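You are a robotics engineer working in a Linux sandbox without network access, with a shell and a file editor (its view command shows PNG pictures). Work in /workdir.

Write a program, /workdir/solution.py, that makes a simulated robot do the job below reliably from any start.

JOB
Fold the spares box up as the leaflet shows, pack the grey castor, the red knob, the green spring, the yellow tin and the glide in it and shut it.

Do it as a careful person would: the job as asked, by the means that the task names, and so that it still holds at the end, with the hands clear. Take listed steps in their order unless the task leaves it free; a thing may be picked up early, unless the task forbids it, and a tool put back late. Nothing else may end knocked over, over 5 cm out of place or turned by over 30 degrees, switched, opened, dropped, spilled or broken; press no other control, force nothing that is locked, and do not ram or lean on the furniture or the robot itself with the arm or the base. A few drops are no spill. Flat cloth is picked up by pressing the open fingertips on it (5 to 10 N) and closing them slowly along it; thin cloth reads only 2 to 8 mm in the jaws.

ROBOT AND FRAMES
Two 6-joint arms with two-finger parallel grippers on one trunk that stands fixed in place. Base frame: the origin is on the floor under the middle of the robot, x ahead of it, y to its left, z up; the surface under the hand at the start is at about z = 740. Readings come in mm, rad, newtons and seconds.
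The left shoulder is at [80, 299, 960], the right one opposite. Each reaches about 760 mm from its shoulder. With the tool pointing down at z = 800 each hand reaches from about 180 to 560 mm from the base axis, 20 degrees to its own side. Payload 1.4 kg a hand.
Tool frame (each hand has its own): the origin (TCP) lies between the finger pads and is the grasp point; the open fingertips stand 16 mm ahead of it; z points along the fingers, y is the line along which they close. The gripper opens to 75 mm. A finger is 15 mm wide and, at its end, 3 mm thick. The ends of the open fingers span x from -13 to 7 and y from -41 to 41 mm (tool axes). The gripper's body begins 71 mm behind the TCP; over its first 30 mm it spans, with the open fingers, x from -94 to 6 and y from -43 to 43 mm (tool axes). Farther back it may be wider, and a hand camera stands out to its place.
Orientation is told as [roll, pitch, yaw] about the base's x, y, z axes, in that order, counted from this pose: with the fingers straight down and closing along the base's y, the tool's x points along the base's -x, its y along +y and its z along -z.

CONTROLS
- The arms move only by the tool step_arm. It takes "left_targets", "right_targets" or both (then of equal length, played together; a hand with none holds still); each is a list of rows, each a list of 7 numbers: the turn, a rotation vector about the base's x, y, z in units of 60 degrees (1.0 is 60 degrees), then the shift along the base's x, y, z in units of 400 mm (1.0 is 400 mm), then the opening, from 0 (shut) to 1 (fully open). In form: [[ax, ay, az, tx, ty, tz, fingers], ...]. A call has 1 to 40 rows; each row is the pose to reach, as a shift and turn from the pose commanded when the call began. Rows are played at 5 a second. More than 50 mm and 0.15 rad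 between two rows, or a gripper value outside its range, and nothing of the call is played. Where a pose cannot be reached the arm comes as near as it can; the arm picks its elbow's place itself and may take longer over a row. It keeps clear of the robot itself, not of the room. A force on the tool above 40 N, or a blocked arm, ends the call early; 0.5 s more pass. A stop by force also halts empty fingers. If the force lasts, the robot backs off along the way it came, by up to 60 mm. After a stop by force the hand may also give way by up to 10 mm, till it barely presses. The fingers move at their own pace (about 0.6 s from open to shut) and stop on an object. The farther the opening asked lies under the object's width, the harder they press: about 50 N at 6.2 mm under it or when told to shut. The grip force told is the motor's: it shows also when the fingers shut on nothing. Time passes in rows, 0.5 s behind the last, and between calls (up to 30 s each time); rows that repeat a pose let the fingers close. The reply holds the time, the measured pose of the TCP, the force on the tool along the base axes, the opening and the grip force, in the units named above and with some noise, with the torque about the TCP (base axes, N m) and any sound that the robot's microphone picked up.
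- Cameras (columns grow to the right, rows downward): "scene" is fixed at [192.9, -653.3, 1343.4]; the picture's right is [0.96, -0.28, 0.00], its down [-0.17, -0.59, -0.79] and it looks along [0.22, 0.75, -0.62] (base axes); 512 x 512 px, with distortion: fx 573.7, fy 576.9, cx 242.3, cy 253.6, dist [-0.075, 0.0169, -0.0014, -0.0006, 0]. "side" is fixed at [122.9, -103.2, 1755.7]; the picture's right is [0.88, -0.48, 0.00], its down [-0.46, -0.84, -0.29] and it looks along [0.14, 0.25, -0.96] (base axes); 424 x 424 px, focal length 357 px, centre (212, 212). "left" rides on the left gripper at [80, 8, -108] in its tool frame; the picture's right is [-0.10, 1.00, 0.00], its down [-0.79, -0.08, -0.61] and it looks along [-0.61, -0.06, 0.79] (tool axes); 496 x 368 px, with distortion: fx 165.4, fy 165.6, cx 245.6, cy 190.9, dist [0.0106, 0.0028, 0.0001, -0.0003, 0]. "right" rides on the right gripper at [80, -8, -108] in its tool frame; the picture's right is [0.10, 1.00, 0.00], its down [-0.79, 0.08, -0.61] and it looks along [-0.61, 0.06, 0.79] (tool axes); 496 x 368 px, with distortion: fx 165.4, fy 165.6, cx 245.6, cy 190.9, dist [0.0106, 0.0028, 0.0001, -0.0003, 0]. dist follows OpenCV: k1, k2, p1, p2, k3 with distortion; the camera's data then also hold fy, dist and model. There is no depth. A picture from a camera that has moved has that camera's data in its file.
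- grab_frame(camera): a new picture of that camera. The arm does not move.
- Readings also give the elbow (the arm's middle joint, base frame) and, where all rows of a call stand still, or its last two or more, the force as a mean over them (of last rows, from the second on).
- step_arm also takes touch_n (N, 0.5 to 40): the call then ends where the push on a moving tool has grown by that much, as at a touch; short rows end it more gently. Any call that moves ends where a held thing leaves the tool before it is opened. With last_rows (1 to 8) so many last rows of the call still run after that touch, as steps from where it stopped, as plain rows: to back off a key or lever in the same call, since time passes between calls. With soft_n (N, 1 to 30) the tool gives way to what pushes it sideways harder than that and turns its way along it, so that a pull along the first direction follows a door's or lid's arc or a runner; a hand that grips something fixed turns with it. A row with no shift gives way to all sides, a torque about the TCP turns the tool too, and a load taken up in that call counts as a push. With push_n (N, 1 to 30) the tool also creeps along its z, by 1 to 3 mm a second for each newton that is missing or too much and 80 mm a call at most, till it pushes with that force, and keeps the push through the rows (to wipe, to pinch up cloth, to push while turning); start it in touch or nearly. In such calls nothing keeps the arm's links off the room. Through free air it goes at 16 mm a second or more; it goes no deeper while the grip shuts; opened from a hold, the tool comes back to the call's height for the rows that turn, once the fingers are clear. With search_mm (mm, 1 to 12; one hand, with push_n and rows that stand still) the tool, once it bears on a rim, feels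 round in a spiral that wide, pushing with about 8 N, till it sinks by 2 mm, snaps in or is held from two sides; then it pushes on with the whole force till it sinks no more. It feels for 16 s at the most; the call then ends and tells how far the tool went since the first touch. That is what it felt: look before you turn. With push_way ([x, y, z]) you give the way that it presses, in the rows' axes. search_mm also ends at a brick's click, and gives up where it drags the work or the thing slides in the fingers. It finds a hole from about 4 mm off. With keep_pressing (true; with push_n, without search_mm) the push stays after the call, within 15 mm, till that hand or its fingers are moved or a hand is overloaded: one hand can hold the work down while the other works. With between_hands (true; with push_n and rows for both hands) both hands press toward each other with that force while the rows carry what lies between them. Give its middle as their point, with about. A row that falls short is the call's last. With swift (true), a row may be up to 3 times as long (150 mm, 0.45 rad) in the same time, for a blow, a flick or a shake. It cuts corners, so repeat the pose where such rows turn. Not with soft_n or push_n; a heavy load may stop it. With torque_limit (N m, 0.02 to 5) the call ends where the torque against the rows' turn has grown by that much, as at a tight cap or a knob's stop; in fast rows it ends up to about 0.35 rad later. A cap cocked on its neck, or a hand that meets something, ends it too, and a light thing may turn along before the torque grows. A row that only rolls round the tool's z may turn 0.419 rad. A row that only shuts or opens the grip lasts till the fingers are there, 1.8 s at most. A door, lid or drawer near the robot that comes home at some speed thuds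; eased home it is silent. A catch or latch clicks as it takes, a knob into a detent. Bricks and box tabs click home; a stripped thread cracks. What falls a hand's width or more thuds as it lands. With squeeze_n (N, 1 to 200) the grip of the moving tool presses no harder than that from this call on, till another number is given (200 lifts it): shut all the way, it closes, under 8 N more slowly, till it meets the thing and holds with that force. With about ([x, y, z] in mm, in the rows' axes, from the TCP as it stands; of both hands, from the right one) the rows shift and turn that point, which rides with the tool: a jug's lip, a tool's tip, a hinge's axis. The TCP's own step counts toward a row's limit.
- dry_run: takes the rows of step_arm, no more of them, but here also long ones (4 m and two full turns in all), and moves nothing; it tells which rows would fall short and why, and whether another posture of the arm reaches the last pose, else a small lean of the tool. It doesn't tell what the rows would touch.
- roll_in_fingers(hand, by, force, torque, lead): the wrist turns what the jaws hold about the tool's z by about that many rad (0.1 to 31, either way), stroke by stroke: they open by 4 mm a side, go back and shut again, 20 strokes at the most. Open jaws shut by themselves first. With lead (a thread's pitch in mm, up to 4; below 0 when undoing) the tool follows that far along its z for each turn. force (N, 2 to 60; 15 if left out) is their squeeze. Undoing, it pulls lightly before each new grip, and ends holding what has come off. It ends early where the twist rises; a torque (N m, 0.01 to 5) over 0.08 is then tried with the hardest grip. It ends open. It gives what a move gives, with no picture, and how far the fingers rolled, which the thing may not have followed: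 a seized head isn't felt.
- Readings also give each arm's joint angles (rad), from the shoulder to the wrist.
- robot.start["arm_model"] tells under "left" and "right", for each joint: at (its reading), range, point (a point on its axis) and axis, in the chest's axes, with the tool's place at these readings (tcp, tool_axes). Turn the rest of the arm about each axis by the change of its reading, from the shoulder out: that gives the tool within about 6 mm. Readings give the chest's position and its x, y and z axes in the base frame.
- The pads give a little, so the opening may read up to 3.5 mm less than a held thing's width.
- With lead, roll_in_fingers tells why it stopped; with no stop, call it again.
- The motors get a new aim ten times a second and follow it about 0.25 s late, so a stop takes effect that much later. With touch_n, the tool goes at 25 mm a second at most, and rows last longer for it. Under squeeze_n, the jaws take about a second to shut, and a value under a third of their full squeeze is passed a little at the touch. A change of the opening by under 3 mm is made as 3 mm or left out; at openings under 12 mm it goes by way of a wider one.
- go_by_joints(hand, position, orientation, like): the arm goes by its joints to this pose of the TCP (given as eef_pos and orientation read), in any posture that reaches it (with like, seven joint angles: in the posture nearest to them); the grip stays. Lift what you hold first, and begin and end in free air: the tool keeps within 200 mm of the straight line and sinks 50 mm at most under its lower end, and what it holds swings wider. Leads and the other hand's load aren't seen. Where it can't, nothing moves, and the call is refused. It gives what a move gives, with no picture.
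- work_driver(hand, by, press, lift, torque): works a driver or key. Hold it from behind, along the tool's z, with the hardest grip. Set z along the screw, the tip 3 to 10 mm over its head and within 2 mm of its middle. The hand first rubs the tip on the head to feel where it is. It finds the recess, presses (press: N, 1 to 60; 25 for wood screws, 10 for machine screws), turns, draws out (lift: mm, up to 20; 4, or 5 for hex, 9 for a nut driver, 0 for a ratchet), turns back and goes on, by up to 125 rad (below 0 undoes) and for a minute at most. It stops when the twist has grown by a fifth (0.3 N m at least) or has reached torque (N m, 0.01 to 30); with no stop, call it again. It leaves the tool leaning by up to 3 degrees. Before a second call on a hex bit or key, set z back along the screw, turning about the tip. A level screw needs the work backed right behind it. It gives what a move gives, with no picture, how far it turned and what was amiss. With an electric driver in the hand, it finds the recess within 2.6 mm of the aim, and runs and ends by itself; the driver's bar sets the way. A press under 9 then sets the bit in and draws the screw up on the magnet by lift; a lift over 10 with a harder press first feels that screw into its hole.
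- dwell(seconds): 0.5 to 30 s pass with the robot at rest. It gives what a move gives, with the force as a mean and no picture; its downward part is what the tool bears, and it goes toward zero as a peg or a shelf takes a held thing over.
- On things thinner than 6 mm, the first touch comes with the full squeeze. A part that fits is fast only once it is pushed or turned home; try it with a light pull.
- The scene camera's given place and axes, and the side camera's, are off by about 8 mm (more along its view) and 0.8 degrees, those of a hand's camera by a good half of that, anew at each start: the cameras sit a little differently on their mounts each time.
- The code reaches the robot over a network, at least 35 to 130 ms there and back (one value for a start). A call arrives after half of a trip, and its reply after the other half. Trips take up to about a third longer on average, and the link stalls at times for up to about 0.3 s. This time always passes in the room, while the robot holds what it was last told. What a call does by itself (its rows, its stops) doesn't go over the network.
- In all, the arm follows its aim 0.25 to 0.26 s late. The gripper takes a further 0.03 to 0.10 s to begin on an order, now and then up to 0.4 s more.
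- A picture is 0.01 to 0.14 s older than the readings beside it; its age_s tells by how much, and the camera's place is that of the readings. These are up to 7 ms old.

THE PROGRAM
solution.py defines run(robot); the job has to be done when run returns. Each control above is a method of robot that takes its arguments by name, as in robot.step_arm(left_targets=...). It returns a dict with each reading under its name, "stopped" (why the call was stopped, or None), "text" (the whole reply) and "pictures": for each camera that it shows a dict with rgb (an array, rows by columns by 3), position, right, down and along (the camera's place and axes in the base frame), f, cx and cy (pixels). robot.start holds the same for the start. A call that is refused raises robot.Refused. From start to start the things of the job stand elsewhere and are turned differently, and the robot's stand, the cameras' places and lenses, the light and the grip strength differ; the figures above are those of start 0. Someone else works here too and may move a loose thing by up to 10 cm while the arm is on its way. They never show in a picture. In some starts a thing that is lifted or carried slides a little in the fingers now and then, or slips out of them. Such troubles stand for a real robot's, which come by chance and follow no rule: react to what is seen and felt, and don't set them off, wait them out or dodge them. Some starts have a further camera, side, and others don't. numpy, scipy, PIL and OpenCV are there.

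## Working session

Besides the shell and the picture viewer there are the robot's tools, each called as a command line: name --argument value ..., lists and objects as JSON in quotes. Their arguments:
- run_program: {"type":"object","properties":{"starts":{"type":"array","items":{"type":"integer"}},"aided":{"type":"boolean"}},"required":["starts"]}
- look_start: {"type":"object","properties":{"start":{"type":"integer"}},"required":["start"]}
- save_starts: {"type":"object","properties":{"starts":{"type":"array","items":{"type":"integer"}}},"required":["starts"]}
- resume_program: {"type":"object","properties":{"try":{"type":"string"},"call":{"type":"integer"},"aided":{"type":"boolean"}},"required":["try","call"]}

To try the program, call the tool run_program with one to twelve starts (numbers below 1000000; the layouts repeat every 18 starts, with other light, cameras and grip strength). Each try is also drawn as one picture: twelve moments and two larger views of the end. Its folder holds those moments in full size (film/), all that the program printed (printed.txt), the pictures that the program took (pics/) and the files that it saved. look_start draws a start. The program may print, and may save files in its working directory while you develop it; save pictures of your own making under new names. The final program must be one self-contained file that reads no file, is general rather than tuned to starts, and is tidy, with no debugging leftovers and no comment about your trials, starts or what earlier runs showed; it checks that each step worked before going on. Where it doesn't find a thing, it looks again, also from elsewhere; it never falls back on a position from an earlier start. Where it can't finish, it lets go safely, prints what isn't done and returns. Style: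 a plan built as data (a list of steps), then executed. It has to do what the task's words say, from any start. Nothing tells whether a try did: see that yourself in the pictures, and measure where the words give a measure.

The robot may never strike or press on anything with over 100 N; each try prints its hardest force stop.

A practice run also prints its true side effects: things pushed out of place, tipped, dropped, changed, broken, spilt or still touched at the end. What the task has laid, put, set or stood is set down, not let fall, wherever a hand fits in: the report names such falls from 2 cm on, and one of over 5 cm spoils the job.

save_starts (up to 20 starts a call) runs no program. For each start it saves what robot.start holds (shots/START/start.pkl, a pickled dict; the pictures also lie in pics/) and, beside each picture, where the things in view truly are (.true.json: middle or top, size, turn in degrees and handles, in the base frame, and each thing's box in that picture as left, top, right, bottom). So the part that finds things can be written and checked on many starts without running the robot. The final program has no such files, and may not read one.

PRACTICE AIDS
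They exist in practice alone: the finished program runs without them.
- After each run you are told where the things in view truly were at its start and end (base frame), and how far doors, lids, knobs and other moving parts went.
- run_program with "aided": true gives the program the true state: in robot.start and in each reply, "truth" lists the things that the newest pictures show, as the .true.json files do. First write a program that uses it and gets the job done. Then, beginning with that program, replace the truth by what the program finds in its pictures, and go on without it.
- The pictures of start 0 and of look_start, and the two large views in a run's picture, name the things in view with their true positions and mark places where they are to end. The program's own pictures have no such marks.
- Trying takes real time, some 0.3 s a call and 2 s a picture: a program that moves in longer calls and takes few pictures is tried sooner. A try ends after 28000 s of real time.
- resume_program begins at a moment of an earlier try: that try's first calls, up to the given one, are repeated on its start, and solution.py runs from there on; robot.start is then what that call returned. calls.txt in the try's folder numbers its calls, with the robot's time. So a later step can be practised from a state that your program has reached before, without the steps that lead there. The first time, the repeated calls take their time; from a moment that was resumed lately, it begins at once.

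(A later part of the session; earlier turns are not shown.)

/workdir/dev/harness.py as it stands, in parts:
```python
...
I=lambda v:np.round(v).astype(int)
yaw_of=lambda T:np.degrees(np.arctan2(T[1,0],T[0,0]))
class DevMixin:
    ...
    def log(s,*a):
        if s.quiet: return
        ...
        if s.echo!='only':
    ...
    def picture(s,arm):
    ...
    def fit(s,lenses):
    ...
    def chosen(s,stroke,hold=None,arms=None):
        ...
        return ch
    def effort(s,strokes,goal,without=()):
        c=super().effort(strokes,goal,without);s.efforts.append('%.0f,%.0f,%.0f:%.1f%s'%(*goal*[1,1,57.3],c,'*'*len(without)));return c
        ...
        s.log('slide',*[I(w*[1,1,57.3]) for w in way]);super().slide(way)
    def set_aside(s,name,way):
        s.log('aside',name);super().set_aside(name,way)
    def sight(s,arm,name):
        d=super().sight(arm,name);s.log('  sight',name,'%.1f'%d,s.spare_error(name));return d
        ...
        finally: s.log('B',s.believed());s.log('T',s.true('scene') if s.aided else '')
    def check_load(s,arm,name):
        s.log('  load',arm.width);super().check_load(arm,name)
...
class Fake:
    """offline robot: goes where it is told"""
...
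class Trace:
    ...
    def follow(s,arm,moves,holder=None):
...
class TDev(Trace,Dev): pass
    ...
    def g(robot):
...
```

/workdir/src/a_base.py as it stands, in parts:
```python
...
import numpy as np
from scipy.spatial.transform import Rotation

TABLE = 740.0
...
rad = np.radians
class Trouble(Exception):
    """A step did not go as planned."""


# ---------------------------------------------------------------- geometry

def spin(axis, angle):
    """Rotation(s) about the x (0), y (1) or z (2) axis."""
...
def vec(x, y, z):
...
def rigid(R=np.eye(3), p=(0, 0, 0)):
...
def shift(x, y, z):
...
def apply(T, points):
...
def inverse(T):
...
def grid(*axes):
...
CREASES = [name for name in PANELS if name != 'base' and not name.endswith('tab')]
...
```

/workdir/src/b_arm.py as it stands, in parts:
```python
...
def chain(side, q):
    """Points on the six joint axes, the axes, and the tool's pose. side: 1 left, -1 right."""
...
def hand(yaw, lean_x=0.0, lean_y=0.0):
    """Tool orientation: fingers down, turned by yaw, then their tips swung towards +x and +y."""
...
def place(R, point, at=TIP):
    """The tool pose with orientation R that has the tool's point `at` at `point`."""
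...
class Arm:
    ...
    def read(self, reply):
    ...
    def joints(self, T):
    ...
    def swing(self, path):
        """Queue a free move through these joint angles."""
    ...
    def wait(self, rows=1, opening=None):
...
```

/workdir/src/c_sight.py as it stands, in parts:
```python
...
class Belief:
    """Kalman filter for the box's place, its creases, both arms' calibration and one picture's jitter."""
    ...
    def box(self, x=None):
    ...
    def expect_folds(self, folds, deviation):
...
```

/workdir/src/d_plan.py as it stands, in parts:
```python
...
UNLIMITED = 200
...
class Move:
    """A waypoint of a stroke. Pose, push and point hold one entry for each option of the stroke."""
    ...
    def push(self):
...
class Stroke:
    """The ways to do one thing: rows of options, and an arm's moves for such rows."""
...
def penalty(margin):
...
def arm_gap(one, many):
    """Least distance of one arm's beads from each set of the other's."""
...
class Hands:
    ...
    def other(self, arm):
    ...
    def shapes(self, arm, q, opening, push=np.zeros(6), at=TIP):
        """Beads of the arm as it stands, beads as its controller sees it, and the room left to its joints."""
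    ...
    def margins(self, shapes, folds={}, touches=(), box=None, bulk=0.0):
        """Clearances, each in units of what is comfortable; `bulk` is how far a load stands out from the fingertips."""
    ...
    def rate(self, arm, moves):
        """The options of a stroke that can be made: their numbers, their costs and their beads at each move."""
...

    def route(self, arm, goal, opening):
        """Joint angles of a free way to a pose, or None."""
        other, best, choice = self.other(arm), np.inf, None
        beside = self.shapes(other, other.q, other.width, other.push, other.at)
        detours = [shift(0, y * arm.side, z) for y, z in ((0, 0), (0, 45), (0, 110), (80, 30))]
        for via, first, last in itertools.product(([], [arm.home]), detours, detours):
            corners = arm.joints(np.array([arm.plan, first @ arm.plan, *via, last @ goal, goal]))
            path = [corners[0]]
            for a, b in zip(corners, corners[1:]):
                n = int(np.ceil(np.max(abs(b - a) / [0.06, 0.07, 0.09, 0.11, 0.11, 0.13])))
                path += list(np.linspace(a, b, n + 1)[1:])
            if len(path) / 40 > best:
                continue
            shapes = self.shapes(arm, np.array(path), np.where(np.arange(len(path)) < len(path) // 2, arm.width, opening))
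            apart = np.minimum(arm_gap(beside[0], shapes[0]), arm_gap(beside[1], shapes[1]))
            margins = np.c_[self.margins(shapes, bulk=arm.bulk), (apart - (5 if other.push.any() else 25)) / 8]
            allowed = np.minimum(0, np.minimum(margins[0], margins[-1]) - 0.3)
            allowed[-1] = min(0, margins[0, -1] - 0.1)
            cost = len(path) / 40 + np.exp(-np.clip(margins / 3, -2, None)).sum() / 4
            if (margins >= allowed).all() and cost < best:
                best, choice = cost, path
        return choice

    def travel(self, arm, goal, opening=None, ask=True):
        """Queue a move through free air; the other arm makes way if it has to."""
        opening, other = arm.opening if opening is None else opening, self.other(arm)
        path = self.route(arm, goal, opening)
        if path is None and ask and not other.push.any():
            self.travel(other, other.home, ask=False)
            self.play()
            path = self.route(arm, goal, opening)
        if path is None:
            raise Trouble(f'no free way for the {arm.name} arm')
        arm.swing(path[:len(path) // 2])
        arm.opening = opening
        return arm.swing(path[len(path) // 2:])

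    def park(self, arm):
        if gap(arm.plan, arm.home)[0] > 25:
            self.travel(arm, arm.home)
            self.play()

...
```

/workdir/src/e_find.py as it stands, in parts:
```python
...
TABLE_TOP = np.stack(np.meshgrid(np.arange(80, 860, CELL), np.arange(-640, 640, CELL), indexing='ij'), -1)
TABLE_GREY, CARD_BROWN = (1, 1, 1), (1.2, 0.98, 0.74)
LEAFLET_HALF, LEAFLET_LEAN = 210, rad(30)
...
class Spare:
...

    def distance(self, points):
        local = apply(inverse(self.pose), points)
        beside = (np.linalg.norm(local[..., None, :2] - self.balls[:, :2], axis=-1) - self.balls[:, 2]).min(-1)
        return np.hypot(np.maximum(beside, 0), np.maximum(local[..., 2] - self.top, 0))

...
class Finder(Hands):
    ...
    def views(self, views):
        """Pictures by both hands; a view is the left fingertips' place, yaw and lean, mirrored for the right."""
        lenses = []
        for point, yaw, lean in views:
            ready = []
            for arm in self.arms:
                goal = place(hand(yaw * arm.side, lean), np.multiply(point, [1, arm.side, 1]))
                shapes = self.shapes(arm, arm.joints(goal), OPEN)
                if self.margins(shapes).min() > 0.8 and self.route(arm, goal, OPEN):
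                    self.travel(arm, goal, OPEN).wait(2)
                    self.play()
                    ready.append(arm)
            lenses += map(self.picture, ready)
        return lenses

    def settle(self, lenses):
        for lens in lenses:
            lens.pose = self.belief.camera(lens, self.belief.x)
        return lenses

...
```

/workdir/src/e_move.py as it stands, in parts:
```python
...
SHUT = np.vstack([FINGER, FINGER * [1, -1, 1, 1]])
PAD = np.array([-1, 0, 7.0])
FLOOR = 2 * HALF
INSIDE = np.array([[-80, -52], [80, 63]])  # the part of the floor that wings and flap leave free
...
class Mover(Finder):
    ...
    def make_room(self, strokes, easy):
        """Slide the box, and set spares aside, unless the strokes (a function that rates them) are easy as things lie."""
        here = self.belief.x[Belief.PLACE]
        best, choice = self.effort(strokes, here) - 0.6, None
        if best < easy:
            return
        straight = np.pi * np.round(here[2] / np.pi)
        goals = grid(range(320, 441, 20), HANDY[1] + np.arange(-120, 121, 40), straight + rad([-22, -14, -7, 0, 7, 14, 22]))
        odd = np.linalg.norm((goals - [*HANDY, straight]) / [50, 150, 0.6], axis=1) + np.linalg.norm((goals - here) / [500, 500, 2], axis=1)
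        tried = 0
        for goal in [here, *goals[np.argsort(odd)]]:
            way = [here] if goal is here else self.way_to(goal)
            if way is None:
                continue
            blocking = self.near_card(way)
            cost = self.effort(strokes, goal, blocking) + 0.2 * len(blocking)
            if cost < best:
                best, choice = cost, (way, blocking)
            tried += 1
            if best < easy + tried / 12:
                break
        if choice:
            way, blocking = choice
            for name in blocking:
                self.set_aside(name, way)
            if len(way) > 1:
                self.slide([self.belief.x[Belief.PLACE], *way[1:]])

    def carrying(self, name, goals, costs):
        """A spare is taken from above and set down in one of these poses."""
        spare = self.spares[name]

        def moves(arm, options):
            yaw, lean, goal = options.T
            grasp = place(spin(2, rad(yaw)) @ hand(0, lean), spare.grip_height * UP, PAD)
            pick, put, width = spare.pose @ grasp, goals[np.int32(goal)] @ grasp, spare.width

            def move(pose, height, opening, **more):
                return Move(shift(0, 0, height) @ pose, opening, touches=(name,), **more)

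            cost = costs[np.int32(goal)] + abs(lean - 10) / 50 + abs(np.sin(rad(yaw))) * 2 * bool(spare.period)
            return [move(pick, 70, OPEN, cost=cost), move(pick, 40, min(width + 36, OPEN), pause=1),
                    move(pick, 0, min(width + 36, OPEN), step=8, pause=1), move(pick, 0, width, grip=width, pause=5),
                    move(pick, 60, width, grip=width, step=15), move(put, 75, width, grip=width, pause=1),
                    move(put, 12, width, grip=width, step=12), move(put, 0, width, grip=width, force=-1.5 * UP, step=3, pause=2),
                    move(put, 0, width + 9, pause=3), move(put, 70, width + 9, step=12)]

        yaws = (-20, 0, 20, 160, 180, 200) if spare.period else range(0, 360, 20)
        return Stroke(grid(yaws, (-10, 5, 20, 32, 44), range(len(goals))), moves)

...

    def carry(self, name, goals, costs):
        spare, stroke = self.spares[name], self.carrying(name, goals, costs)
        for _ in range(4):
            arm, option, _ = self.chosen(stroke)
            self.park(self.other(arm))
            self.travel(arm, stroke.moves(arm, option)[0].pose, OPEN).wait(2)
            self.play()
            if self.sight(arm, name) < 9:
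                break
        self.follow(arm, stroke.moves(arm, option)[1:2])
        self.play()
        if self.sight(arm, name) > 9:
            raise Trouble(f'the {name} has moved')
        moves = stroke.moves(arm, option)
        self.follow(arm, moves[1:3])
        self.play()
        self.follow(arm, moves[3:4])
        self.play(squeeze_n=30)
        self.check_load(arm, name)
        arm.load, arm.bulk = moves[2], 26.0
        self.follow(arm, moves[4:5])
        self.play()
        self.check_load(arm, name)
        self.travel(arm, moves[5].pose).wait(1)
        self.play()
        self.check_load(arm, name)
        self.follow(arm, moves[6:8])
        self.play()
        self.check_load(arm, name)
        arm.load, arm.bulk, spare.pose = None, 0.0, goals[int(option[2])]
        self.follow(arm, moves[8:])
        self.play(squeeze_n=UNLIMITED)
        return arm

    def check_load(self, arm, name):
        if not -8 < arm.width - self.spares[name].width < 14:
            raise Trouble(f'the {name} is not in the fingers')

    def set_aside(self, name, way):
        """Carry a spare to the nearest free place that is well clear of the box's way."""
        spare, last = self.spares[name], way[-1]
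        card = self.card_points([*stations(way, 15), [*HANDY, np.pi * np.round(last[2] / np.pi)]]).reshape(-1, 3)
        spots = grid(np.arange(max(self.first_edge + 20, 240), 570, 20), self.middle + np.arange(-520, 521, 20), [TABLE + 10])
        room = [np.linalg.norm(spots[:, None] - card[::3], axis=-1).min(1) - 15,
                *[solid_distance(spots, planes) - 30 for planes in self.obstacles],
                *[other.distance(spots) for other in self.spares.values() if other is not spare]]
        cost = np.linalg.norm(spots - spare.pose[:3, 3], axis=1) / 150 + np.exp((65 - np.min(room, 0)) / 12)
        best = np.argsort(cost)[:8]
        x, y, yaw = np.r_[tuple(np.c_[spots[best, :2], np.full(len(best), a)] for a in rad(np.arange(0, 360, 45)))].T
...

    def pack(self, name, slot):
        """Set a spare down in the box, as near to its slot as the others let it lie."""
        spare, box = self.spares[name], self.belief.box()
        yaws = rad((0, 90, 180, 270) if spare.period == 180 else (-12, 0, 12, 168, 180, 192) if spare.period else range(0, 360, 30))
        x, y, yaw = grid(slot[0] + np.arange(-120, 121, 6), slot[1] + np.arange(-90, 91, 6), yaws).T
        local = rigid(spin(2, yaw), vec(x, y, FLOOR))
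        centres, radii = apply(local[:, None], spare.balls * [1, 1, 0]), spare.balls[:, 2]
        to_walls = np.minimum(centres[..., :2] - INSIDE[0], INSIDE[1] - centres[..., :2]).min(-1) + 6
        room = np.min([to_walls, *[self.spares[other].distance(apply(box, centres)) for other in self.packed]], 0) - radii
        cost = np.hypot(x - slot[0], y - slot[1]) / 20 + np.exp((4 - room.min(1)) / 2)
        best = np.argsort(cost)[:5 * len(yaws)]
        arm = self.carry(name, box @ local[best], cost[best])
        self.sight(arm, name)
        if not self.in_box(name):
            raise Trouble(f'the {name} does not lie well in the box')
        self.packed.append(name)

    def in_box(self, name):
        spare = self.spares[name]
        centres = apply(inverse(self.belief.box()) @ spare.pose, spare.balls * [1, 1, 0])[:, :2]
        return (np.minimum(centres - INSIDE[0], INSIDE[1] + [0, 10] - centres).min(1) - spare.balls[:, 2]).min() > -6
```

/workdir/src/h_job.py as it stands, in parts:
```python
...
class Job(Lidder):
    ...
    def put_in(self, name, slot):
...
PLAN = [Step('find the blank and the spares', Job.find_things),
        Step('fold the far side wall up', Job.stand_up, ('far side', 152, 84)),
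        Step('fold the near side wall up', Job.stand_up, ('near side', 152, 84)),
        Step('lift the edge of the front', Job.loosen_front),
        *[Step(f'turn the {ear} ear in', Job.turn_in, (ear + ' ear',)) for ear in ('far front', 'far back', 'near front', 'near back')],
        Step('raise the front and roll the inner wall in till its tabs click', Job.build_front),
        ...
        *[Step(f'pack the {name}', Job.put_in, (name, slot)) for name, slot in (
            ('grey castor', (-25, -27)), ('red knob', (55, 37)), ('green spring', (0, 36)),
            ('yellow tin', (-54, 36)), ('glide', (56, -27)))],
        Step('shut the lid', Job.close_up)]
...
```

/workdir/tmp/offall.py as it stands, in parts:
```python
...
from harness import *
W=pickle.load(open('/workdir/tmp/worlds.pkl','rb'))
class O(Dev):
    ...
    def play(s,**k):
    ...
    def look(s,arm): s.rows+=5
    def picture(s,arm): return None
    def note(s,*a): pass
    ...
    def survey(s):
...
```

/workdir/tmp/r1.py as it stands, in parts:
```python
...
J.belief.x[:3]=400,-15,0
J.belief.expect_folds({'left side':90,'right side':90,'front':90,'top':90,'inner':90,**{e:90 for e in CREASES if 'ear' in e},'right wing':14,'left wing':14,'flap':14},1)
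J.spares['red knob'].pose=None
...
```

```bash
cd /workdir; export OMP_NUM_THREADS=1 OPENBLAS_NUM_THREADS=1
python3 - <<'E'
import re
p='src/e_find.py';s=open(p).read()
a=s.index("        lenses = []\n        for point, yaw, lean in views:");b=s.index("    def settle(")
s=s[:a]+'''        lenses = []
        for point, yaw, lean in views:
            goals = {arm: place(hand(yaw * arm.side, lean), np.multiply(point, [1, arm.side, 1])) for arm in self.arms}
            ready = [arm for arm in self.arms if self.margins(self.shapes(arm, arm.joints(goals[arm]), OPEN)).min() > 0.8]
            for arm in 2 * sorted(ready, key=lambda arm: arm.side * arm.plan[1, 3]):
                if gap(arm.plan, goals[arm])[0] > 15 or arm.opening < OPEN:
                    self.travel(arm, goals[arm], OPEN).wait(2)
                    self.play()
            lenses += map(self.picture, ready)
        return lenses

'''+s[b:]
s=s.replace('''    def distance(self, points):
        local = apply(inverse(self.pose), points)''','''    def grasp(self, yaw, lean):
        return place(spin(2, rad(yaw)) @ hand(0, lean), self.grip_height * UP, PAD)

    def distance(self, points):
        local = apply(inverse(self.pose), points)''')
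s=s.replace("TABLE_GREY, CARD_BROWN =","PAD = np.array([-1, 0, 7.0])\nTABLE_GREY, CARD_BROWN =")
open(p,'w').write(s)
p='src/e_move.py';s=open(p).read()
s=s.replace("PAD = np.array([-1, 0, 7.0])\n","")
s=s.replace("HANDY =","LEANS = (-10, 5, 20, 32, 44)\nHANDY =",1)
a=s.index("    def carrying(");b=s.index("    def sight(")
s=s[:a]+'''    def taking(self, name):
        """A spare is gripped from above and lifted; an option is the hand's yaw on it and its lean."""
        spare = self.spares[name]

        def moves(arm, options):
            yaw, lean = options.T
            wide = min(spare.width + 36, OPEN)

            def move(height, opening, **more):
                return Move(shift(0, 0, height) @ spare.pose @ spare.grasp(yaw, lean), opening, touches=(name,), **more)

            cost = abs(lean - 10) / 50 + abs(np.sin(rad(yaw))) * 2 * bool(spare.period)
            return [move(70, OPEN, cost=cost), move(40, wide, pause=1), move(0, wide, step=8, pause=1),
                    move(0, spare.width, grip=OPEN, pause=5), move(60, spare.width, grip=OPEN, step=15)]

        return Stroke(grid((-20, 0, 20, 160, 180, 200) if spare.period else range(0, 360, 20), LEANS), moves)

    def setting(self, name, goals, costs):
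        """A spare is set down; an option is the grasp and the number of one of these poses."""
        spare = self.spares[name]

        def moves(arm, options):
            yaw, lean, goal = options.T

            def move(height, free=0, **more):
                pose = shift(0, 0, height) @ goals[np.int32(goal)] @ spare.grasp(yaw, lean)
                return Move(pose, spare.width + free, grip=OPEN * (free == 0), touches=(name,), **more)

            return [move(75, cost=costs[np.int32(goal)]), move(12, step=12), move(0, force=-1.5 * UP, step=3, pause=2),
                    move(0, 9, pause=3), move(70, 9, step=12)]

        return Stroke(grid((-20, 0, 20, 160, 180, 200) if spare.period else [0], LEANS, range(len(goals))), moves)

    def plan_carry(self, name, taking, setting):
        """The arm and grasp with which a spare is taken and set down most easily, and the ways to set it down then."""
        best, choice = np.inf, None
        for arm in self.arms:
            (takes, costs, _), (sets, set_costs, _) = (self.rate(arm, s.moves(arm, s.options)) for s in (taking, setting))
            for grasp, cost in zip(taking.options[takes], costs):
                same = (setting.options[sets, :2] == grasp * [bool(self.spares[name].period), 1]).all(1)
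                if same.any() and cost + set_costs[same].min() < best:
                    best, choice = cost + set_costs[same].min(), (arm, grasp, replace(setting, options=setting.options[sets[same]]))
        if choice is None:
            raise Trouble(f'no hand can carry the {name} there')
        return choice

'''+s[b:]
a=s.index("    def carry(");b=s.index("    def check_load(")
s=s[:a]+'''    def carry(self, name, goals, costs):
        spare, taking = self.spares[name], self.taking(name)
        for _ in range(4):
            arm, grasp, setting = self.plan_carry(name, taking, self.setting(name, goals, costs))
            self.park(self.other(arm))
            self.travel(arm, taking.moves(arm, grasp)[0].pose, OPEN).wait(2)
            self.play()
            if self.sight(arm, name) < 9:
                break
        self.follow(arm, taking.moves(arm, grasp)[1:2])
        self.play()
        if self.sight(arm, name) > 9:
            raise Trouble(f'the {name} has moved')
        _, above, down, grip, lift = taking.moves(arm, grasp)
        self.follow(arm, [above, down])
        self.play()
        self.bear(arm, name, [grip], squeeze_n=30)
        arm.load, arm.bulk = down, 26.0
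        self.bear(arm, name, [lift])
        option = self.chosen(setting, arms=[arm])[1]
        self.travel(arm, setting.moves(arm, option)[0].pose).wait(2)
        self.bear(arm, name, [])
        self.fit([self.picture(arm)])
        moves = setting.moves(arm, option)
        self.bear(arm, name, moves[:3])
        arm.load, arm.bulk, spare.pose = None, 0.0, goals[int(option[2])]
        self.follow(arm, moves[3:])
        self.play(squeeze_n=UNLIMITED)
        return arm

    def bear(self, arm, name, moves, **options):
        self.follow(arm, moves)
        self.play(**options)
        self.check_load(arm, name)

'''+s[b:]
s=s.replace("yaws = rad((0, 90, 180, 270) if spare.period == 180 else (-12, 0, 12, 168, 180, 192) if spare.period else range(0, 360, 30))","yaws = rad((75, 90, 105, 255, 270, 285) if spare.period else range(0, 360, 30))")
s=s.replace("best = np.argsort(cost)[:5 * len(yaws)]","best = np.argsort(cost)[:16 * len(yaws)]")
open(p,'w').write(s)
p='src/h_job.py';s=open(p).read()
s=s.replace('''('grey castor', (-25, -27)), ('red knob', (55, 37)), ('green spring', (0, 36)),
            ('yellow tin', (-54, 36)), ('glide', (56, -27)))],''','''('grey castor', (-44, -27)), ('red knob', (46, -27)), ('green spring', (-50, 44)),
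            ('yellow tin', (44, 38)), ('glide', (0, 8)))],''')
open(p,'w').write(s)
p='dev/harness.py';s=open(p).read()
s=s.replace('''    def effort(s''','''    def plan_carry(s,name,*a):
        t=time.time();c=super().plan_carry(name,*a);s.log('plan_carry',name,c[0].name,c[1],len(c[2].options),f'{time.time()-t:.1f}s');return c
    def effort(s''')
open(p,'w').write(s)
E
sed -i 's/    def picture(s,arm): return None/    def picture(s,arm): return None\n    def fit(s,l): return True/' tmp/offall.py
cat > tmp/r2.py <<'E'
import sys; sys.path.insert(0,'/workdir/tmp')
from offall import *
for i in map(int,sys.argv[1].split(',')):
    J=O(Fake());J.world=W[i];J.quiet=True;J.survey();J.quiet=False;print('####',i)
    J.belief.x[:3]=400,-15,np.pi*(i==14)
    J.belief.expect_folds({'left side':90,'right side':90,'front':90,'top':90,'inner':90,**{e:90 for e in CREASES if 'ear' in e},'right wing':96,'left wing':96,'flap':56,'back':44,'lid':6},1)
    for st in PLAN[13:18]:
        try: J.put_in(*st.arguments);p=inverse(J.belief.box())@J.spares[st.arguments[0]].pose;print('   ->',I(p[:2,3]),round(yaw_of(p)))
        except Trouble as e: print('TROUBLE',e)
E
(python3 tmp/r2.py 4,6,8 > tmp/a.txt &); python3 tmp/r2.py 0,14,15 >tmp/b.txt; sleep 5; cat tmp/a.txt tmp/b.txt | paste -sd' ' | sed 's/0 plan_carry/\n/g;s/####/\n####/g'
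```

```text
#### 4 
 grey castor right [  0. -10.] 72 2.2s 0 choose setting 0.43 right [  0. -10.   0.] None 0.1s    -> [-44 -27] 75 
 red knob right [220.   5.] 71 0.6s 0 choose setting 0.41 right [0. 5. 8.] None 0.1s    -> [ 46 -27] 90 
 green spring right [180.  32.] 18 1.7s 0 choose setting 3.35 right [180.  32.  61.] None 0.0s    -> [-8 38] -75 
 yellow tin left [240.  20.] 3 0.4s 0 choose setting 1.85 left [ 0. 20.  2.] None 0.0s TROUBLE no free way for the left arm 
 glide left [200.  32.] 57 0.7s 0 choose setting 2.24 left [ 0. 32.  9.] None 0.1s    -> [  0 -10] 30 
#### 6 
 grey castor right [0. 5.] 89 2.5s 0 choose setting 0.39 right [0. 5. 0.] None 0.1s    -> [-44 -27] 75 
 red knob right [100.  44.] 12 0.7s 0 choose setting 1.14 right [ 0. 44. 16.] None 0.0s    -> [ 46 -21] 90 
 green spring right [ 0. 20.] 25 1.9s 0 choose setting 2.93 right [ 0. 20.  5.] None 0.0s    -> [-20  38] 75 TROUBLE no hand can carry the yellow tin there 
 glide left [140.   5.] 126 0.8s 0 choose setting 1.65 left [0. 5. 1.] None 0.1s TROUBLE no free way for the left arm 
#### 8 
 grey castor right [0. 5.] 89 2.5s 0 choose setting 0.39 right [0. 5. 0.] None 0.1s    -> [-44 -27] 75 
 red knob right [180.   5.] 71 0.7s 0 choose setting 0.41 right [0. 5. 8.] None 0.1s    -> [ 46 -27] 90 
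 green spring right [180.  32.] 18 1.8s 0 choose setting 3.35 right [180.  32.  61.] None 0.0s    -> [-8 38] -75 
 yellow tin left [40. 20.] 3 0.5s 0 choose setting 1.85 left [ 0. 20.  2.] None 0.0s TROUBLE no free way for the left arm 
 glide left [260.   5.] 124 0.8s 0 choose setting 2.29 left [0. 5. 2.] None 0.1s TROUBLE no free way for the left arm 
#### 0 
 grey castor right [  0. -10.] 72 2.2s 0 choose setting 0.43 right [  0. -10.   0.] None 0.1s    -> [-44 -27] 75 
 red knob right [20.  5.] 71 0.6s 0 choose setting 0.41 right [0. 5. 8.] None 0.1s    -> [ 46 -27] 90 
 green spring right [0. 5.] 29 1.6s 0 choose setting 2.74 right [ 0.  5. 23.] None 0.0s    -> [-14  32] 75 
 yellow tin left [0. 5.] 8 0.4s 0 choose setting 1.46 left [ 0.  5. 13.] None 0.0s TROUBLE no free way for the left arm 
 glide left [320.   5.] 125 0.8s 0 choose setting 2.01 left [0. 5. 0.] None 0.1s TROUBLE no free way for the left arm 
#### 14 
 grey castor right [  0. -10.] 18 2.3s 0 choose setting 0.97 right [  0. -10.  23.] None 0.0s TROUBLE no free way for the right arm 
 red knob right [0. 5.] 68 0.9s 0 choose setting 0.42 right [0. 5. 7.] None 0.1s TROUBLE no free way for the right arm 
 green spring right [  0. -10.] 31 1.7s 0 choose setting 1.12 right [  0. -10.   2.] None 0.0s TROUBLE no free way for the right arm 
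 yellow tin left [120.   5.] 36 0.7s 0 choose setting 1.03 left [ 0.  5. 21.] None 0.0s    -> [44 32] -150 
 glide left [80.  5.] 128 1.0s 0 choose setting 0.37 left [0. 5. 8.] None 0.1s    -> [-6  8] -150 
#### 15 
 grey castor right [0. 5.] 89 2.3s 0 choose setting 0.39 right [0. 5. 0.] None 0.1s    -> [-44 -27] 75 
 red knob right [280.   5.] 71 0.7s 0 choose setting 0.41 right [0. 5. 8.] None 0.1s    -> [ 46 -27] 90 
 green spring right [180.   5.] 30 1.8s 0 choose setting 2.74 right [180.   5.  22.] None 0.0s    -> [-14  32] -105 
 yellow tin left [80. 20.] 6 0.5s 0 choose setting 1.56 left [ 0. 20.  4.] None 0.0s TROUBLE no free way for the left arm 
 glide left [320.   5.] 125 0.8s 0 choose setting 2.01 left [0. 5. 0.] None 0.1s TROUBLE no free way for the left arm
```

```bash
cd /workdir; export OMP_NUM_THREADS=1 OPENBLAS_NUM_THREADS=1
python3 - <<'E'
p='src/d_plan.py';s=open(p).read()
a=s.index("    def route(");b=s.index("    def park(")
s=s[:a]+'''    def route(self, arm, goal, opening):
        """The legs, in joint angles, of a free way to a pose, or None; the opening changes after the first leg."""
        other = self.other(arm)
        beside = self.shapes(other, other.q, other.width, other.push, other.at)

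        def margins(q, width):
            shapes = self.shapes(arm, q, width)
            apart = np.minimum(arm_gap(beside[0], shapes[0]), arm_gap(beside[1], shapes[1]))
            return np.c_[self.margins(shapes, bulk=arm.bulk), (apart - (5 if other.push.any() else 25)) / 8]

        def toll(q, room):
            height = chain(arm.side, q)[2][:, 2, 3] - TABLE
            return 0.1 + np.exp(-np.clip(room / 3, -2, None)).sum(1) + height / 500 * (arm.load is not None)

        start, end = arm.joints(np.array([arm.plan, goal]))
        first, last = margins(start[None], arm.width)[0], margins(end[None], opening)[0]
        allowed = np.minimum(0, np.minimum(first, np.r_[last[:-1], 0]) - 0.3)
        spread = grid((230, 330, 450), np.array([0, 130, 260, 400]) * arm.side, (830, 900, 970))
        vias = [[arm.home], *[place(T[:3, :3], spread) for T in (arm.plan, goal)],
                *[shift([0, 0, 0, -60], np.array([0, 0, 80, 0]) * arm.side, [45, 110, 30, 30]) @ T for T in (arm.plan, goal)]]
        vias = np.vstack([(start + end) / 2, arm.joints(np.vstack(vias))])
        nodes = np.vstack([start, end, vias[(margins(vias, opening) >= allowed).all(1)]])
        rows = np.ceil(np.max(abs(nodes[:, None] - nodes) / [0.06, 0.07, 0.09, 0.11, 0.11, 0.13], -1) + 1e-6)
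        tolls = toll(nodes, margins(nodes, opening))
        cost, legs = rows * np.minimum(tolls[:, None], tolls) + 0.2, {}
        cost[0, 1] = np.inf
        while True:
            before, way = dijkstra(cost, indices=0, return_predecessors=True)[1], [1]
            if before[1] < 0:
                return None
            while way[0]:
                way.insert(0, before[way[0]])
            if all(leg in legs for leg in zip(way, way[1:])):
                return [legs[leg] for leg in zip(way, way[1:])]
            for i, j in zip(way, way[1:]):
                if (i, j) not in legs:
                    legs[i, j] = q = np.linspace(nodes[i], nodes[j], int(rows[i, j]) + 1)[1:]
                    room = margins(q, opening if i else arm.width)
                    cost[i, j] = toll(q, room).sum() + 0.2 if (room >= allowed).all() else np.inf

    def travel(self, arm, goal, opening=None, ask=True):
        """Queue a move through free air; the other arm makes way if it has to."""
        opening, other = arm.opening if opening is None else opening, self.other(arm)
        legs = self.route(arm, goal, opening)
        if legs is None and ask and not other.push.any():
            self.travel(other, other.home, ask=False)
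            self.play()
            legs = self.route(arm, goal, opening)
        if legs is None:
            raise Trouble(f'no free way for the {arm.name} arm')
        arm.swing(legs[0])
        arm.opening = opening
        return arm.swing(np.vstack(legs[1:]))

'''+s[b:]
open(p,'w').write(s)
p='src/a_base.py';s=open(p).read()
s=s.replace("from scipy.spatial.transform","from scipy.sparse.csgraph import dijkstra\nfrom scipy.spatial.transform")
open(p,'w').write(s)
p='dev/harness.py';s=open(p).read()
s=s.replace('''    def effort(s''','''    def route(s,arm,goal,opening):
        t=time.time();r=super().route(arm,goal,opening);t=time.time()-t
        if t>2.5 or r is None or getattr(s,'routes',0): s.log('route',arm.name,r and [(len(l),*I(chain(arm.side,l[-1])[2][:3,3]).tolist()) for l in r],f'{t:.1f}s')
        return r
    def effort(s''')
open(p,'w').write(s)
E
cat > tmp/r3.py <<'E'
import sys; sys.path.insert(0,'/workdir/tmp')
from offall import *
J=O(Fake());J.world=W[4];J.quiet=True;J.survey()
J.belief.x[:3]=400,-15,0
J.belief.expect_folds({'left side':90,'right side':90,'front':90,'top':90,'inner':90,**{e:90 for e in CREASES if 'ear' in e},'right wing':96,'left wing':96,'flap':56,'back':44,'lid':6},1)
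for n in sys.argv[1].split(','):
  xs,ys=np.arange(-60,61,12),np.arange(-30,47,12)
  for arm in J.arms:
    sp=J.spares[n];yaws=rad(range(0,360,30 if not sp.period else 45))
    x,y,yaw=grid(xs,ys,yaws).T
    st=J.setting(n,J.belief.box()@rigid(spin(2,yaw),vec(x,y,FLOOR)),0*x)
    if sp.period: st.options=st.options[st.options[:,0]==0]
    keep,cost,_=J.rate(arm,st.moves(arm,st.options))
    print(n,arm.name,xs)
    o=st.options[keep];g=o[:,2].astype(int)
    for yy in ys[::-1]:
        row=[]
        for xx in xs:
            m=np.flatnonzero((x[g]==xx)&(y[g]==yy))
            if len(m): k=m[cost[m].argmin()];row.append('%3.1f:%4d,%3d'%(cost[k],(np.degrees(yaw[g[k]])+180)%360-180,o[k,1]))
            else: row.append(' '*12)
        print('%3d'%yy,*row,sep='|')
E
(python3 tmp/r2.py 4,14 > tmp/a.txt &); python3 tmp/r3.py 'yellow tin'; cat tmp/a.txt | paste -sd' ' | sed 's/0 plan_carry/\n/g;s/####/\n####/g'
```

```text
yellow tin left [-60 -48 -36 -24 -12   0  12  24  36  48  60]
 42|            |0.8: -60,-10|0.7: -30,  5|0.7: -30,  5|0.7: -30,  5|0.7: -30,  5|0.7: -90,  5|0.7: -90,  5|0.7: -90,  5|0.8:-120,-10|            
 30|0.8: -30,  5|0.7: -30,  5|0.7: -30,  5|0.7: -30,  5|0.7: -30,  5|0.7: -30,  5|0.7:   0,  5|0.7: -90,  5|0.7:  60,  5|0.8:-120,-10|0.9:-150,-10
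 18|0.7: -30,  5|0.7: -60,  5|0.7: -30,  5|0.7: -30,  5|0.7: -30,  5|0.7:   0,  5|0.7:  30,  5|0.7:-120,  5|0.7:  60,  5|0.7:-120,  5|0.8:-150,  5
  6|0.7: -30,  5|0.7: -60,  5|0.7: -60,  5|0.7: -30,  5|0.7: -60,  5|0.7: -90,  5|0.7:  30,  5|0.7:-120,  5|0.7:  60,  5|0.7:-120,  5|0.8:-150,  5
 -6|0.7: -30,  5|0.7: -60,  5|0.7: -60,  5|0.7: -30,  5|0.7:   0,  5|0.7:  30,  5|0.7:-120,  5|0.7:  60,  5|0.7:  60,  5|0.8:-120,  5|0.8:-150,  5
-18|0.7:  30,  5|0.7:   0,  5|0.7: -90,  5|0.7:   0,  5|0.7:  30,  5|0.7:  30,  5|0.7:  30,  5|0.7:  60,  5|0.7:  60,  5|0.9:   0, 20|            
-30|0.9:  30,-10|0.8:  60,  5|0.7:  60,  5|0.7:  60,  5|0.7:  60,  5|0.7:  60,  5|0.7:  60,  5|0.7:  60,  5|0.8:  60,  5|            |            
yellow tin right [-60 -48 -36 -24 -12   0  12  24  36  48  60]
 42|            |0.8: -60,-10|0.7: 120,  5|0.7: 120,  5|0.7: -30,  5|0.7: -30,  5|0.7:  60,  5|0.7:  60,  5|0.8: -60,  5|            |            
 30|0.8: -30,  5|0.7: -30,  5|0.7: 120,  5|0.7:   0,  5|0.7:   0,  5|0.7: -30,  5|0.7: 120,  5|0.7: -60,  5|0.7: -60,  5|            |            
 18|0.7: -30,  5|0.7:  30,  5|0.7:  30,  5|0.7:  30,  5|0.7:  30,  5|0.7:   0,  5|0.7: -30,  5|0.7: 120,  5|0.7: -60,  5|0.8: 150,  5|0.9: 150,  5
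  6|0.7:  30,  5|0.7:  60,  5|0.7:  30,  5|0.7:  30,  5|0.7:  30,  5|0.7:  30,  5|0.7:  90,  5|0.7: -30,  5|0.7: -60,  5|0.7: 120,  5|0.9: 150,-10
 -6|0.7:  30,  5|0.7:  60,  5|0.7:  30,  5|0.7:  30,  5|0.7:  30,  5|0.7:  30,  5|0.7:  30,  5|0.7:  90,  5|0.7: 120,  5|0.7: 120,  5|0.9: 150,-10
-18|0.7:  30,  5|0.7:  60,  5|0.7:  30,  5|0.7:  30,  5|0.7:  30,  5|0.7:  30,  5|0.7:  30,  5|0.7:   0,  5|0.7:  90,  5|0.7: 120,  5|0.9: 150,-10
-30|0.9:  30,-10|0.7:  60,  5|0.7:  60,  5|0.7:  60,  5|0.7:  60,  5|0.7:  60,  5|0.7:  60,  5|0.7:  60,  5|0.7:  60,  5|0.7: 120,  5|0.9: 150,-10
```

```bash
cd /workdir; export OMP_NUM_THREADS=1 OPENBLAS_NUM_THREADS=1
cat tmp/a.txt | paste -sd' ' | sed 's/0 plan_carry/\n/g;s/####/\n####/g'
cat > tmp/r4.py <<'E'
import sys; sys.path.insert(0,'/workdir/tmp')
from offall import *
J=O(Fake());J.world=W[4];J.quiet=True;J.survey();J.obstacles=[]
flip=int(sys.argv[1])
J.belief.x[:3]=400,-15,np.pi*flip
J.belief.expect_folds({'left side':90,'right side':90,'front':90,'top':90,'inner':90,**{e:90 for e in CREASES if 'ear' in e},'right wing':96,'left wing':96,'flap':56,'back':44,'lid':6},1)
B=J.belief.box();S=J.spares;names=list(S)
for s in S.values(): s.pose=None
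T={}
for n,arm in zip(names,[J.arms[1]]*3+[J.arms[0]]*2):
    sp=S[n];yaws=rad(range(0,360,30))
    x,y,yaw=grid(np.arange(-64,65,8),np.arange(-36,53,8),yaws).T
    L=rigid(spin(2,yaw),vec(x,y,FLOOR));c=apply(L[:,None],sp.balls*[1,1,0]);r=sp.balls[:,2]
    ok=(np.minimum(c[...,:2]-INSIDE[0],INSIDE[1]-c[...,:2]).min(-1)-r).min(1)>-1
    x,y,yaw,L=x[ok],y[ok],yaw[ok],L[ok]
    st=J.setting(n,B@L,0*x)
    st.options=st.options[np.isin(st.options[:,0],(0,180) if sp.period==360 else (0,))&np.isin(st.options[:,1],(5,20,32))]
    keep,cost,sh=J.rate(arm,st.moves(arm,st.options))
    o=st.options[keep];g=o[:,2].astype(int)
    beads=np.float32(sh[3,0][:,:60]);key=np.c_[x[g],y[g],np.degrees(yaw[g])%sp.period if sp.period else 0*g]
    u,inv=np.unique(np.round(key),axis=0,return_inverse=True)
    T[n]=dict(cost=cost,beads=beads,u=u,inv=inv.ravel(),lean=o[:,1]);print(n,len(keep),len(u),flush=True)
memo={}
def pen(n,m,k):
    if (n,m,k) not in memo:
        sp=S[m];x,y,a=T[m]['u'][k];sp.pose=B@rigid(spin(2,rad(a)),vec(x,y,FLOOR))
        t=T[n];d=(sp.distance(t['beads'])-RADII[:60]).min(1)
        me=S[n];L=B@rigid(spin(2,rad(t['u'][:,2])),vec(t['u'][:,0],t['u'][:,1],FLOOR))
        room=(sp.distance(apply(L[:,None],me.balls*[1,1,0]))-me.balls[:,2]).min(1)
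        memo[n,m,k]=np.float32(penalty((d-1)/5)),np.exp((5-room)/2)
    return memo[n,m,k]
def rate(n,placed):
    t=T[n];p=np.zeros(len(t['cost']));r=np.zeros(len(t['u']))
    for m,k in placed.items():
        a,b=pen(n,m,k);p=np.maximum(p,a);r=np.maximum(r,b)
    out=np.full((3,len(r)),3.0)
    for j,l in enumerate((5,20,32)):
        m=t['lean']==l;np.minimum.at(out[j],t['inv'][m],(t['cost']+p)[m])
    return out.mean(0)+np.where(out.min(0)<3,0,9)+r
def total(P):
    c=[rate(n,{m:P[m] for m in names[:i]})[P[n]] for i,n in enumerate(names)];return sum(c),c
rng=np.random.default_rng(0);res=[];t0=time.time()
pool=rng.choice(len(T[names[0]]['u']),60,replace=False)
while time.time()-t0<330:
    P={}
    for i,n in enumerate(names):
        c=rate(n,P);u=T[n]['u']
        P[n]=int(np.argmin(c-(abs(u[:,0])/64+abs(u[:,1]-6)/40)*rng.uniform(0,1.5)*(i<4)+rng.normal(0,.25,len(c))*(i<4)))
    res.append((total(P),P))
res.sort(key=lambda r:r[0][0]);print(len(res))
for (t,c),P in res[:8]: print('%.2f'%t,np.round(c,1),*[I(T[n]['u'][P[n]]) for n in names])
E
(python3 tmp/r4.py 1 > tmp/a.txt 2>&1 &); python3 tmp/r4.py 0; sleep 10; cat tmp/a.txt
```

```text
#### 4 
 grey castor right [  0. -10.] 72 2.1s 0 choose setting 0.43 right [  0. -10.   0.] None 0.1s    -> [-44 -27] 75 
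 red knob right [220.   5.] 71 0.6s 0 choose setting 0.41 right [0. 5. 8.] None 0.1s    -> [ 46 -27] 90 
 green spring right [180.  32.] 18 1.6s 0 choose setting 3.35 right [180.  32.  61.] None 0.0s    -> [-8 38] -75 
 yellow tin left [240.  20.] 3 0.4s 0 choose setting 1.85 left [ 0. 20.  2.] None 0.0s    -> [44 38] 60 
 glide left [200.  32.] 65 0.7s 0 choose setting 2.24 left [ 0. 32.  4.] None 0.1s    -> [  0 -10] 30 
#### 14 
 grey castor right [  0. -10.] 18 2.1s 0 choose setting 0.97 right [  0. -10.  23.] None 0.0s    -> [-32 -21] 105 
 red knob right [0. 5.] 65 0.8s 0 choose setting 0.56 right [0. 5. 8.] None 0.1s 0 route right [(4, 371, -331, 851), (5, 329, -260, 984), (12, 329, 1, 914), (3, 352, 13, 839)] 2.6s    -> [ 46 -27] 120 
 green spring right [180.   5.] 19 1.4s 0 choose setting 3.07 right [180.   5.  55.] None 0.0s    -> [-8 32] -75 
 yellow tin left [340.  20.] 5 0.5s 0 choose setting 1.73 left [ 0. 20.  2.] None 0.0s    -> [44 38] 60 
 glide left [60. 20.] 45 0.5s 0 choose setting 5.11 left [ 0. 20.  6.] None 0.0s    -> [-54  44] 180
grey castor 3237 972
red knob 2274 135
green spring 2489 820
yellow tin 1233 128
glide 2625 135
370164
3.59 [0.4 0.4 0.9 1.7 0.2] [ 0 36  0] [  0 -28   0] [-56 -28   0] [ 56 -12   0] [-56  20   0]
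3.65 [0.3 0.5 0.9 1.7 0.3] [-24  36 150] [  0 -28   0] [-56 -28   0] [ 56 -12   0] [32 36  0]
3.73 [0.4 0.6 0.8 1.8 0.1] [24 28  0] [ 48 -28   0] [-56 -28  90] [-40  28   0] [ -8 -28   0]
3.77 [0.3 0.7 0.8 1.7 0.4] [-32  28 120] [-40 -28   0] [ 56 -28  90] [40 36  0] [  8 -12   0]
3.79 [0.6 0.5 0.9 1.7 0.1] [-48 -28  90] [40 36  0] [ 56 -28  90] [-24  28   0] [  8 -20   0]
3.79 [0.6 0.5 0.9 1.7 0.1] [-48 -28  90] [40 36  0] [ 56 -28  90] [-24  28   0] [  8 -20   0]
3.79 [0.6 0.5 0.9 1.7 0.1] [-48 -28  90] [40 36  0] [ 56 -28  90] [-24  28   0] [  8 -20   0]
3.79 [0.6 0.5 0.9 1.7 0.1] [-48 -28  90] [40 36  0] [ 56 -28  90] [-24  28   0] [  8 -20   0]
grey castor 2864 974
red knob 1974 134
green spring 2174 812
yellow tin 1297 127
glide 2839 135
424301
3.52 [0.3 0.5 0.9 1.6 0.2] [-32  28 120] [  0 -28   0] [ 56 -28   0] [32 36  0] [-56 -28   0]
3.57 [0.3 0.5 0.9 1.7 0.2] [-32  28 120] [  0 -28   0] [ 56 -28   0] [40 36  0] [-56 -28   0]
3.57 [0.3 0.5 0.9 1.7 0.2] [-32  28 120] [  0 -28   0] [ 56 -28   0] [40 36  0] [-56 -28   0]
3.68 [0.3 0.5 0.9 1.8 0.2] [-32  28 120] [  0 -28   0] [ 56 -28   0] [32 28  0] [-56 -28   0]
3.78 [0.3 0.5 0.9 1.9 0.1] [-24  28 120] [  0 -28   0] [ 56 -28   0] [32 36  0] [-56 -28   0]
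3.88 [0.3 0.5 1.1 1.8 0.2] [-32  28 120] [ 56 -20   0] [  0 -28   0] [40 36  0] [-56 -28   0]
3.88 [0.3 0.5 1.1 1.8 0.2] [-32  28 120] [ 56 -20   0] [  0 -28   0] [40 36  0] [-56 -28   0]
3.88 [0.3 0.5 1.1 1.8 0.2] [-32  28 120] [ 56 -20   0] [  0 -28   0] [40 36  0] [-56 -28   0]
```

```bash
cd /workdir; export OMP_NUM_THREADS=1 OPENBLAS_NUM_THREADS=1
python3 - <<'E'
p='src/e_move.py';s=open(p).read()
a=s.index("    def pack(");b=s.index("    def in_box(")
s=s[:a]+'''    def pack(self, name, slot):
        """Set a spare down in the box, as near to its slot (x, y, yaw) as the others let it lie."""
        spare, box = self.spares[name], self.belief.box()
        offsets = grid(range(-120, 121, 6), range(-90, 91, 6), range(0, 360, 30))
        x, y, yaw = (slot + offsets).T
        local = rigid(spin(2, rad(yaw)), vec(x, y, FLOOR))
        centres, radii = apply(local[:, None], spare.balls * [1, 1, 0]), spare.balls[:, 2]
        to_walls = np.minimum(centres[..., :2] - INSIDE[0], INSIDE[1] - centres[..., :2]).min(-1) + 6
        room = np.min([to_walls, *[self.spares[other].distance(apply(box, centres)) for other in self.packed]], 0) - radii
        cost = np.hypot(*offsets.T[:2]) / 15 + np.exp((4 - room.min(1)) / 2)
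        if spare.period:
            cost += 3 * np.sin(np.pi * offsets[:, 2] / spare.period) ** 2
        best = np.argsort(cost)[:200]
        try:
            arm = self.carry(name, box @ local[best], cost[best])
        except NoRoom:
            self.set_aside(name, [self.belief.x[Belief.PLACE]], box[:3, 3])
            arm = self.carry(name, box @ local[best], cost[best])
        self.sight(arm, name)
        if not self.in_box(name):
            raise Trouble(f'the {name} does not lie well in the box')
        self.packed.append(name)

'''+s[b:]
s=s.replace("raise Trouble(f'no hand can carry the {name} there')","raise NoRoom(f'no hand can carry the {name} there')")
s=s.replace('''    def set_aside(self, name, way):
        """Carry a spare to the nearest free place that is well clear of the box's way."""''','''    def set_aside(self, name, way, near):
        """Carry a spare to a free place near this point that is well clear of the box's way."""''')
s=s.replace("np.linalg.norm(spots - spare.pose[:3, 3], axis=1) / 150","np.linalg.norm(spots - near, axis=1) / 150")
s=s.replace("self.set_aside(name, way)\n","self.set_aside(name, way, self.spares[name].pose[:3, 3])\n")
s=s.replace("self.set_aside(name, [self.belief.x[Belief.PLACE]], box[:3, 3])","self.set_aside(name, [self.belief.x[Belief.PLACE]], vec(box[0, 3], spare.pose[1, 3], TABLE))")
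open(p,'w').write(s)
p='src/a_base.py';s=open(p).read()
s=s.replace('''    """A step did not go as planned."""
''','''    """A step did not go as planned."""


class NoRoom(Trouble):
    """No way was found for the hands to do something."""
''')
open(p,'w').write(s)
p='src/h_job.py';s=open(p).read()
s=s.replace('''('grey castor', (-44, -27)), ('red knob', (46, -27)), ('green spring', (-50, 44)),
            ('yellow tin', (44, 38)), ('glide', (0, 8)))],''','''('grey castor', (-33, 28, 120)), ('red knob', (0, -28, 0)), ('green spring', (55, -28, 0)),
            ('yellow tin', (37, 34, 0)), ('glide', (-55, -27, 0)))],''')
open(p,'w').write(s)
p='dev/harness.py';s=open(p).read()
s=s.replace("def set_aside(s,name,way):\n        s.log('aside',name);super().set_aside(name,way)","def set_aside(s,name,*a):\n        s.log('aside',name);super().set_aside(name,*a)")
open(p,'w').write(s)
E
(python3 tmp/r2.py 4,6,8,16 > tmp/a.txt 2>&1 &); python3 tmp/r2.py 0,14,15,12 >tmp/b.txt 2>&1; sleep 8; cat tmp/a.txt tmp/b.txt | paste -sd' ' | sed 's/0 plan_carry/\n/g;s/####/\n####/g;s/None 0..s//g'
```

```text
#### 4 
 grey castor right [  0. -10.] 50 5.6s 0 choose setting 1.57 right [  0. -10.  15.]     -> [-21  16] 120 
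 red knob right [220.   5.] 53 0.6s 0 choose setting 1.63 right [0. 5. 7.]     -> [  6 -28] 120 
 green spring right [180.  32.] 26 2.9s 0 choose setting 1.99 right [180.  32.   1.]     -> [ 55 -28] 180 
 yellow tin left [240.   5.] 14 0.5s 0 choose setting 0.86 left [0. 5. 2.]  0 route left [(5, 449, 260, 982), (7, 329, 130, 984), (5, 328, 0, 914), (6, 434, 18, 834)] 2.8s    -> [37 34] 60 
 glide left [200.  32.] 109 0.9s 0 choose setting 0.29 left [ 0. 32.  6.]     -> [-55 -27] -120 
#### 6 
 grey castor right [0. 5.] 139 6.1s 0 choose setting 0.34 right [0. 5. 0.]     -> [-33  28] 120 
 red knob right [100.  44.] 12 0.8s 0 choose setting 1.42 right [ 0. 44. 21.]     -> [  0 -22] 90 
 green spring right [ 0. 20.] 57 3.7s 0 choose setting 0.91 right [ 0. 20.  1.]     -> [ 55 -28] 0 0 aside yellow tin TROUBLE no hand can carry the yellow tin there 
 glide left [140.   5.] 127 1.0s 0 choose setting 0.19 left [0. 5. 9.]     -> [-55 -27] 0 
#### 8 
 grey castor right [0. 5.] 139 5.6s 0 choose setting 0.34 right [0. 5. 0.]     -> [-33  28] 120 
 red knob right [180.   5.] 55 0.8s 0 choose setting 0.68 right [0. 5. 1.]     -> [  0 -28] 120 
 green spring right [180.  32.] 30 3.8s 0 choose setting 1.03 right [180.  32.   1.]     -> [ 55 -28] 180 
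 yellow tin left [300.   5.] 26 0.6s 0 choose setting 0.83 left [0. 5. 1.]     -> [37 34] 60 
 glide left [260.   5.] 113 1.0s 0 choose setting 0.18 left [0. 5. 7.]  0 route left [(2, 410, 340, 879), (6, 329, 260, 984), (7, 329, 130, 984), (8, 342, -42, 853)] 3.2s    -> [-55 -27] 0 
#### 16 
 grey castor right [0. 5.] 139 5.7s 0 choose setting 0.34 right [0. 5. 0.]     -> [-33  28] 120 
 red knob right [ 0. 44.] 12 0.7s 0 choose setting 1.42 right [ 0. 44. 21.]     -> [  0 -22] 90 
 green spring right [ 0. 20.] 57 3.6s 0 choose setting 0.91 right [ 0. 20.  1.]     -> [ 55 -28] 0 
 yellow tin left [20.  5.] 21 0.6s 0 choose setting 0.83 left [0. 5. 2.]  0 route left [(2, 381, 264, 861), (5, 329, 259, 984), (7, 329, 129, 984), (5, 328, -1, 914), (5, 434, 18, 834)] 2.7s    -> [37 34] 60 
 glide left [160.   5.] 113 1.1s 0 route left [(5, 328, 0, 914), (5, 329, 130, 984), (7, 329, 260, 984), (7, 414, 354, 844)] 3.2s 0 choose setting 0.19 left [0. 5. 8.]  0 route left [(2, 414, 354, 879), (6, 329, 260, 984), (7, 329, 130, 984), (8, 342, -42, 853)] 3.8s    -> [-55 -27] 0 
#### 0 
 grey castor right [  0. -10.] 50 5.5s 0 choose setting 1.57 right [  0. -10.  15.]     -> [-21  16] 120 
 red knob right [20.  5.] 53 0.6s 0 choose setting 1.63 right [0. 5. 7.]     -> [  6 -28] 120 
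 green spring right [ 0. 20.] 48 2.9s 0 choose setting 1.8 right [ 0. 20.  0.]     -> [ 55 -28] 0 
 yellow tin left [0. 5.] 14 0.5s 0 choose setting 0.86 left [0. 5. 2.]  0 route left [(4, 327, 399, 844), (8, 329, 259, 984), (7, 329, 129, 984), (5, 328, -1, 914), (5, 434, 18, 834)] 3.4s    -> [37 34] 60 
 glide left [320.   5.] 112 1.0s 0 route left [(8, 228, 0, 916), (14, 228, 260, 916), (9, 327, 400, 844), (6, 213, 402, 847)] 3.1s 0 choose setting 0.47 left [0. 5. 8.]  0 route left [(5, 327, 401, 844), (8, 329, 261, 984), (7, 329, 131, 984), (5, 343, 39, 883), (4, 342, -41, 853)] 3.5s    -> [-55 -27] -30 
#### 14 
 grey castor right [  0. -10.] 32 5.3s 0 choose setting 1.57 right [  0. -10.  15.]     -> [-21  16] 120 
 red knob right [0. 5.] 33 0.8s 0 choose setting 1.63 right [0. 5. 7.]     -> [  6 -28] 120 
 green spring right [ 0. 20.] 52 4.5s 0 choose setting 2.04 right [ 0. 20.  1.]     -> [ 55 -28] 180 
 yellow tin left [120.   5.] 10 0.7s 0 choose setting 0.86 left [0. 5. 2.]     -> [37 34] 60 
 glide left [60. 20.] 115 0.9s 0 choose setting 0.33 left [ 0. 20.  3.]     -> [-55 -27] 120 
#### 15 
 grey castor right [0. 5.] 139 5.2s 0 choose setting 0.34 right [0. 5. 0.]     -> [-33  28] 120 
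 red knob right [280.   5.] 55 0.7s 0 choose setting 0.68 right [0. 5. 1.]     -> [  0 -28] 120 
 green spring right [180.  20.] 61 3.5s 0 choose setting 0.9 right [180.  20.   1.]     -> [ 55 -28] 180 
 yellow tin left [80. 20.] 28 0.6s 0 choose setting 1.21 left [ 0. 20.  1.]     -> [37 34] 60 
 glide left [320.   5.] 113 1.1s 0 choose setting 0.18 left [0. 5. 7.]  0 route left [(3, 447, 400, 843), (9, 329, 260, 984), (6, 329, 129, 984), (5, 342, 38, 883), (4, 342, -42, 853)] 3.7s    -> [-55 -27] 0 
#### 12 
 grey castor right [  0. -10.] 50 5.9s 0 choose setting 1.57 right [  0. -10.  15.]     -> [-21  16] 120 
 red knob right [200.  32.] 46 0.7s 0 choose setting 1.41 right [ 0. 32.  3.]     -> [  6 -28] -60 
 green spring right [ 0. 20.] 48 3.5s 0 choose setting 1.8 right [ 0. 20.  0.]     -> [ 55 -28] 0 
 yellow tin left [0. 5.] 14 0.6s 0 choose setting 0.86 left [0. 5. 2.]  0 route left [(2, 342, 323, 862), (5, 329, 260, 984), (7, 329, 130, 984), (5, 328, 0, 914), (6, 434, 18, 834)] 3.4s    -> [37 34] 60 
 glide left [320.  20.] 125 1.1s 0 choose setting 0.29 left [ 0. 20.  6.]     -> [-55 -27] -120
```

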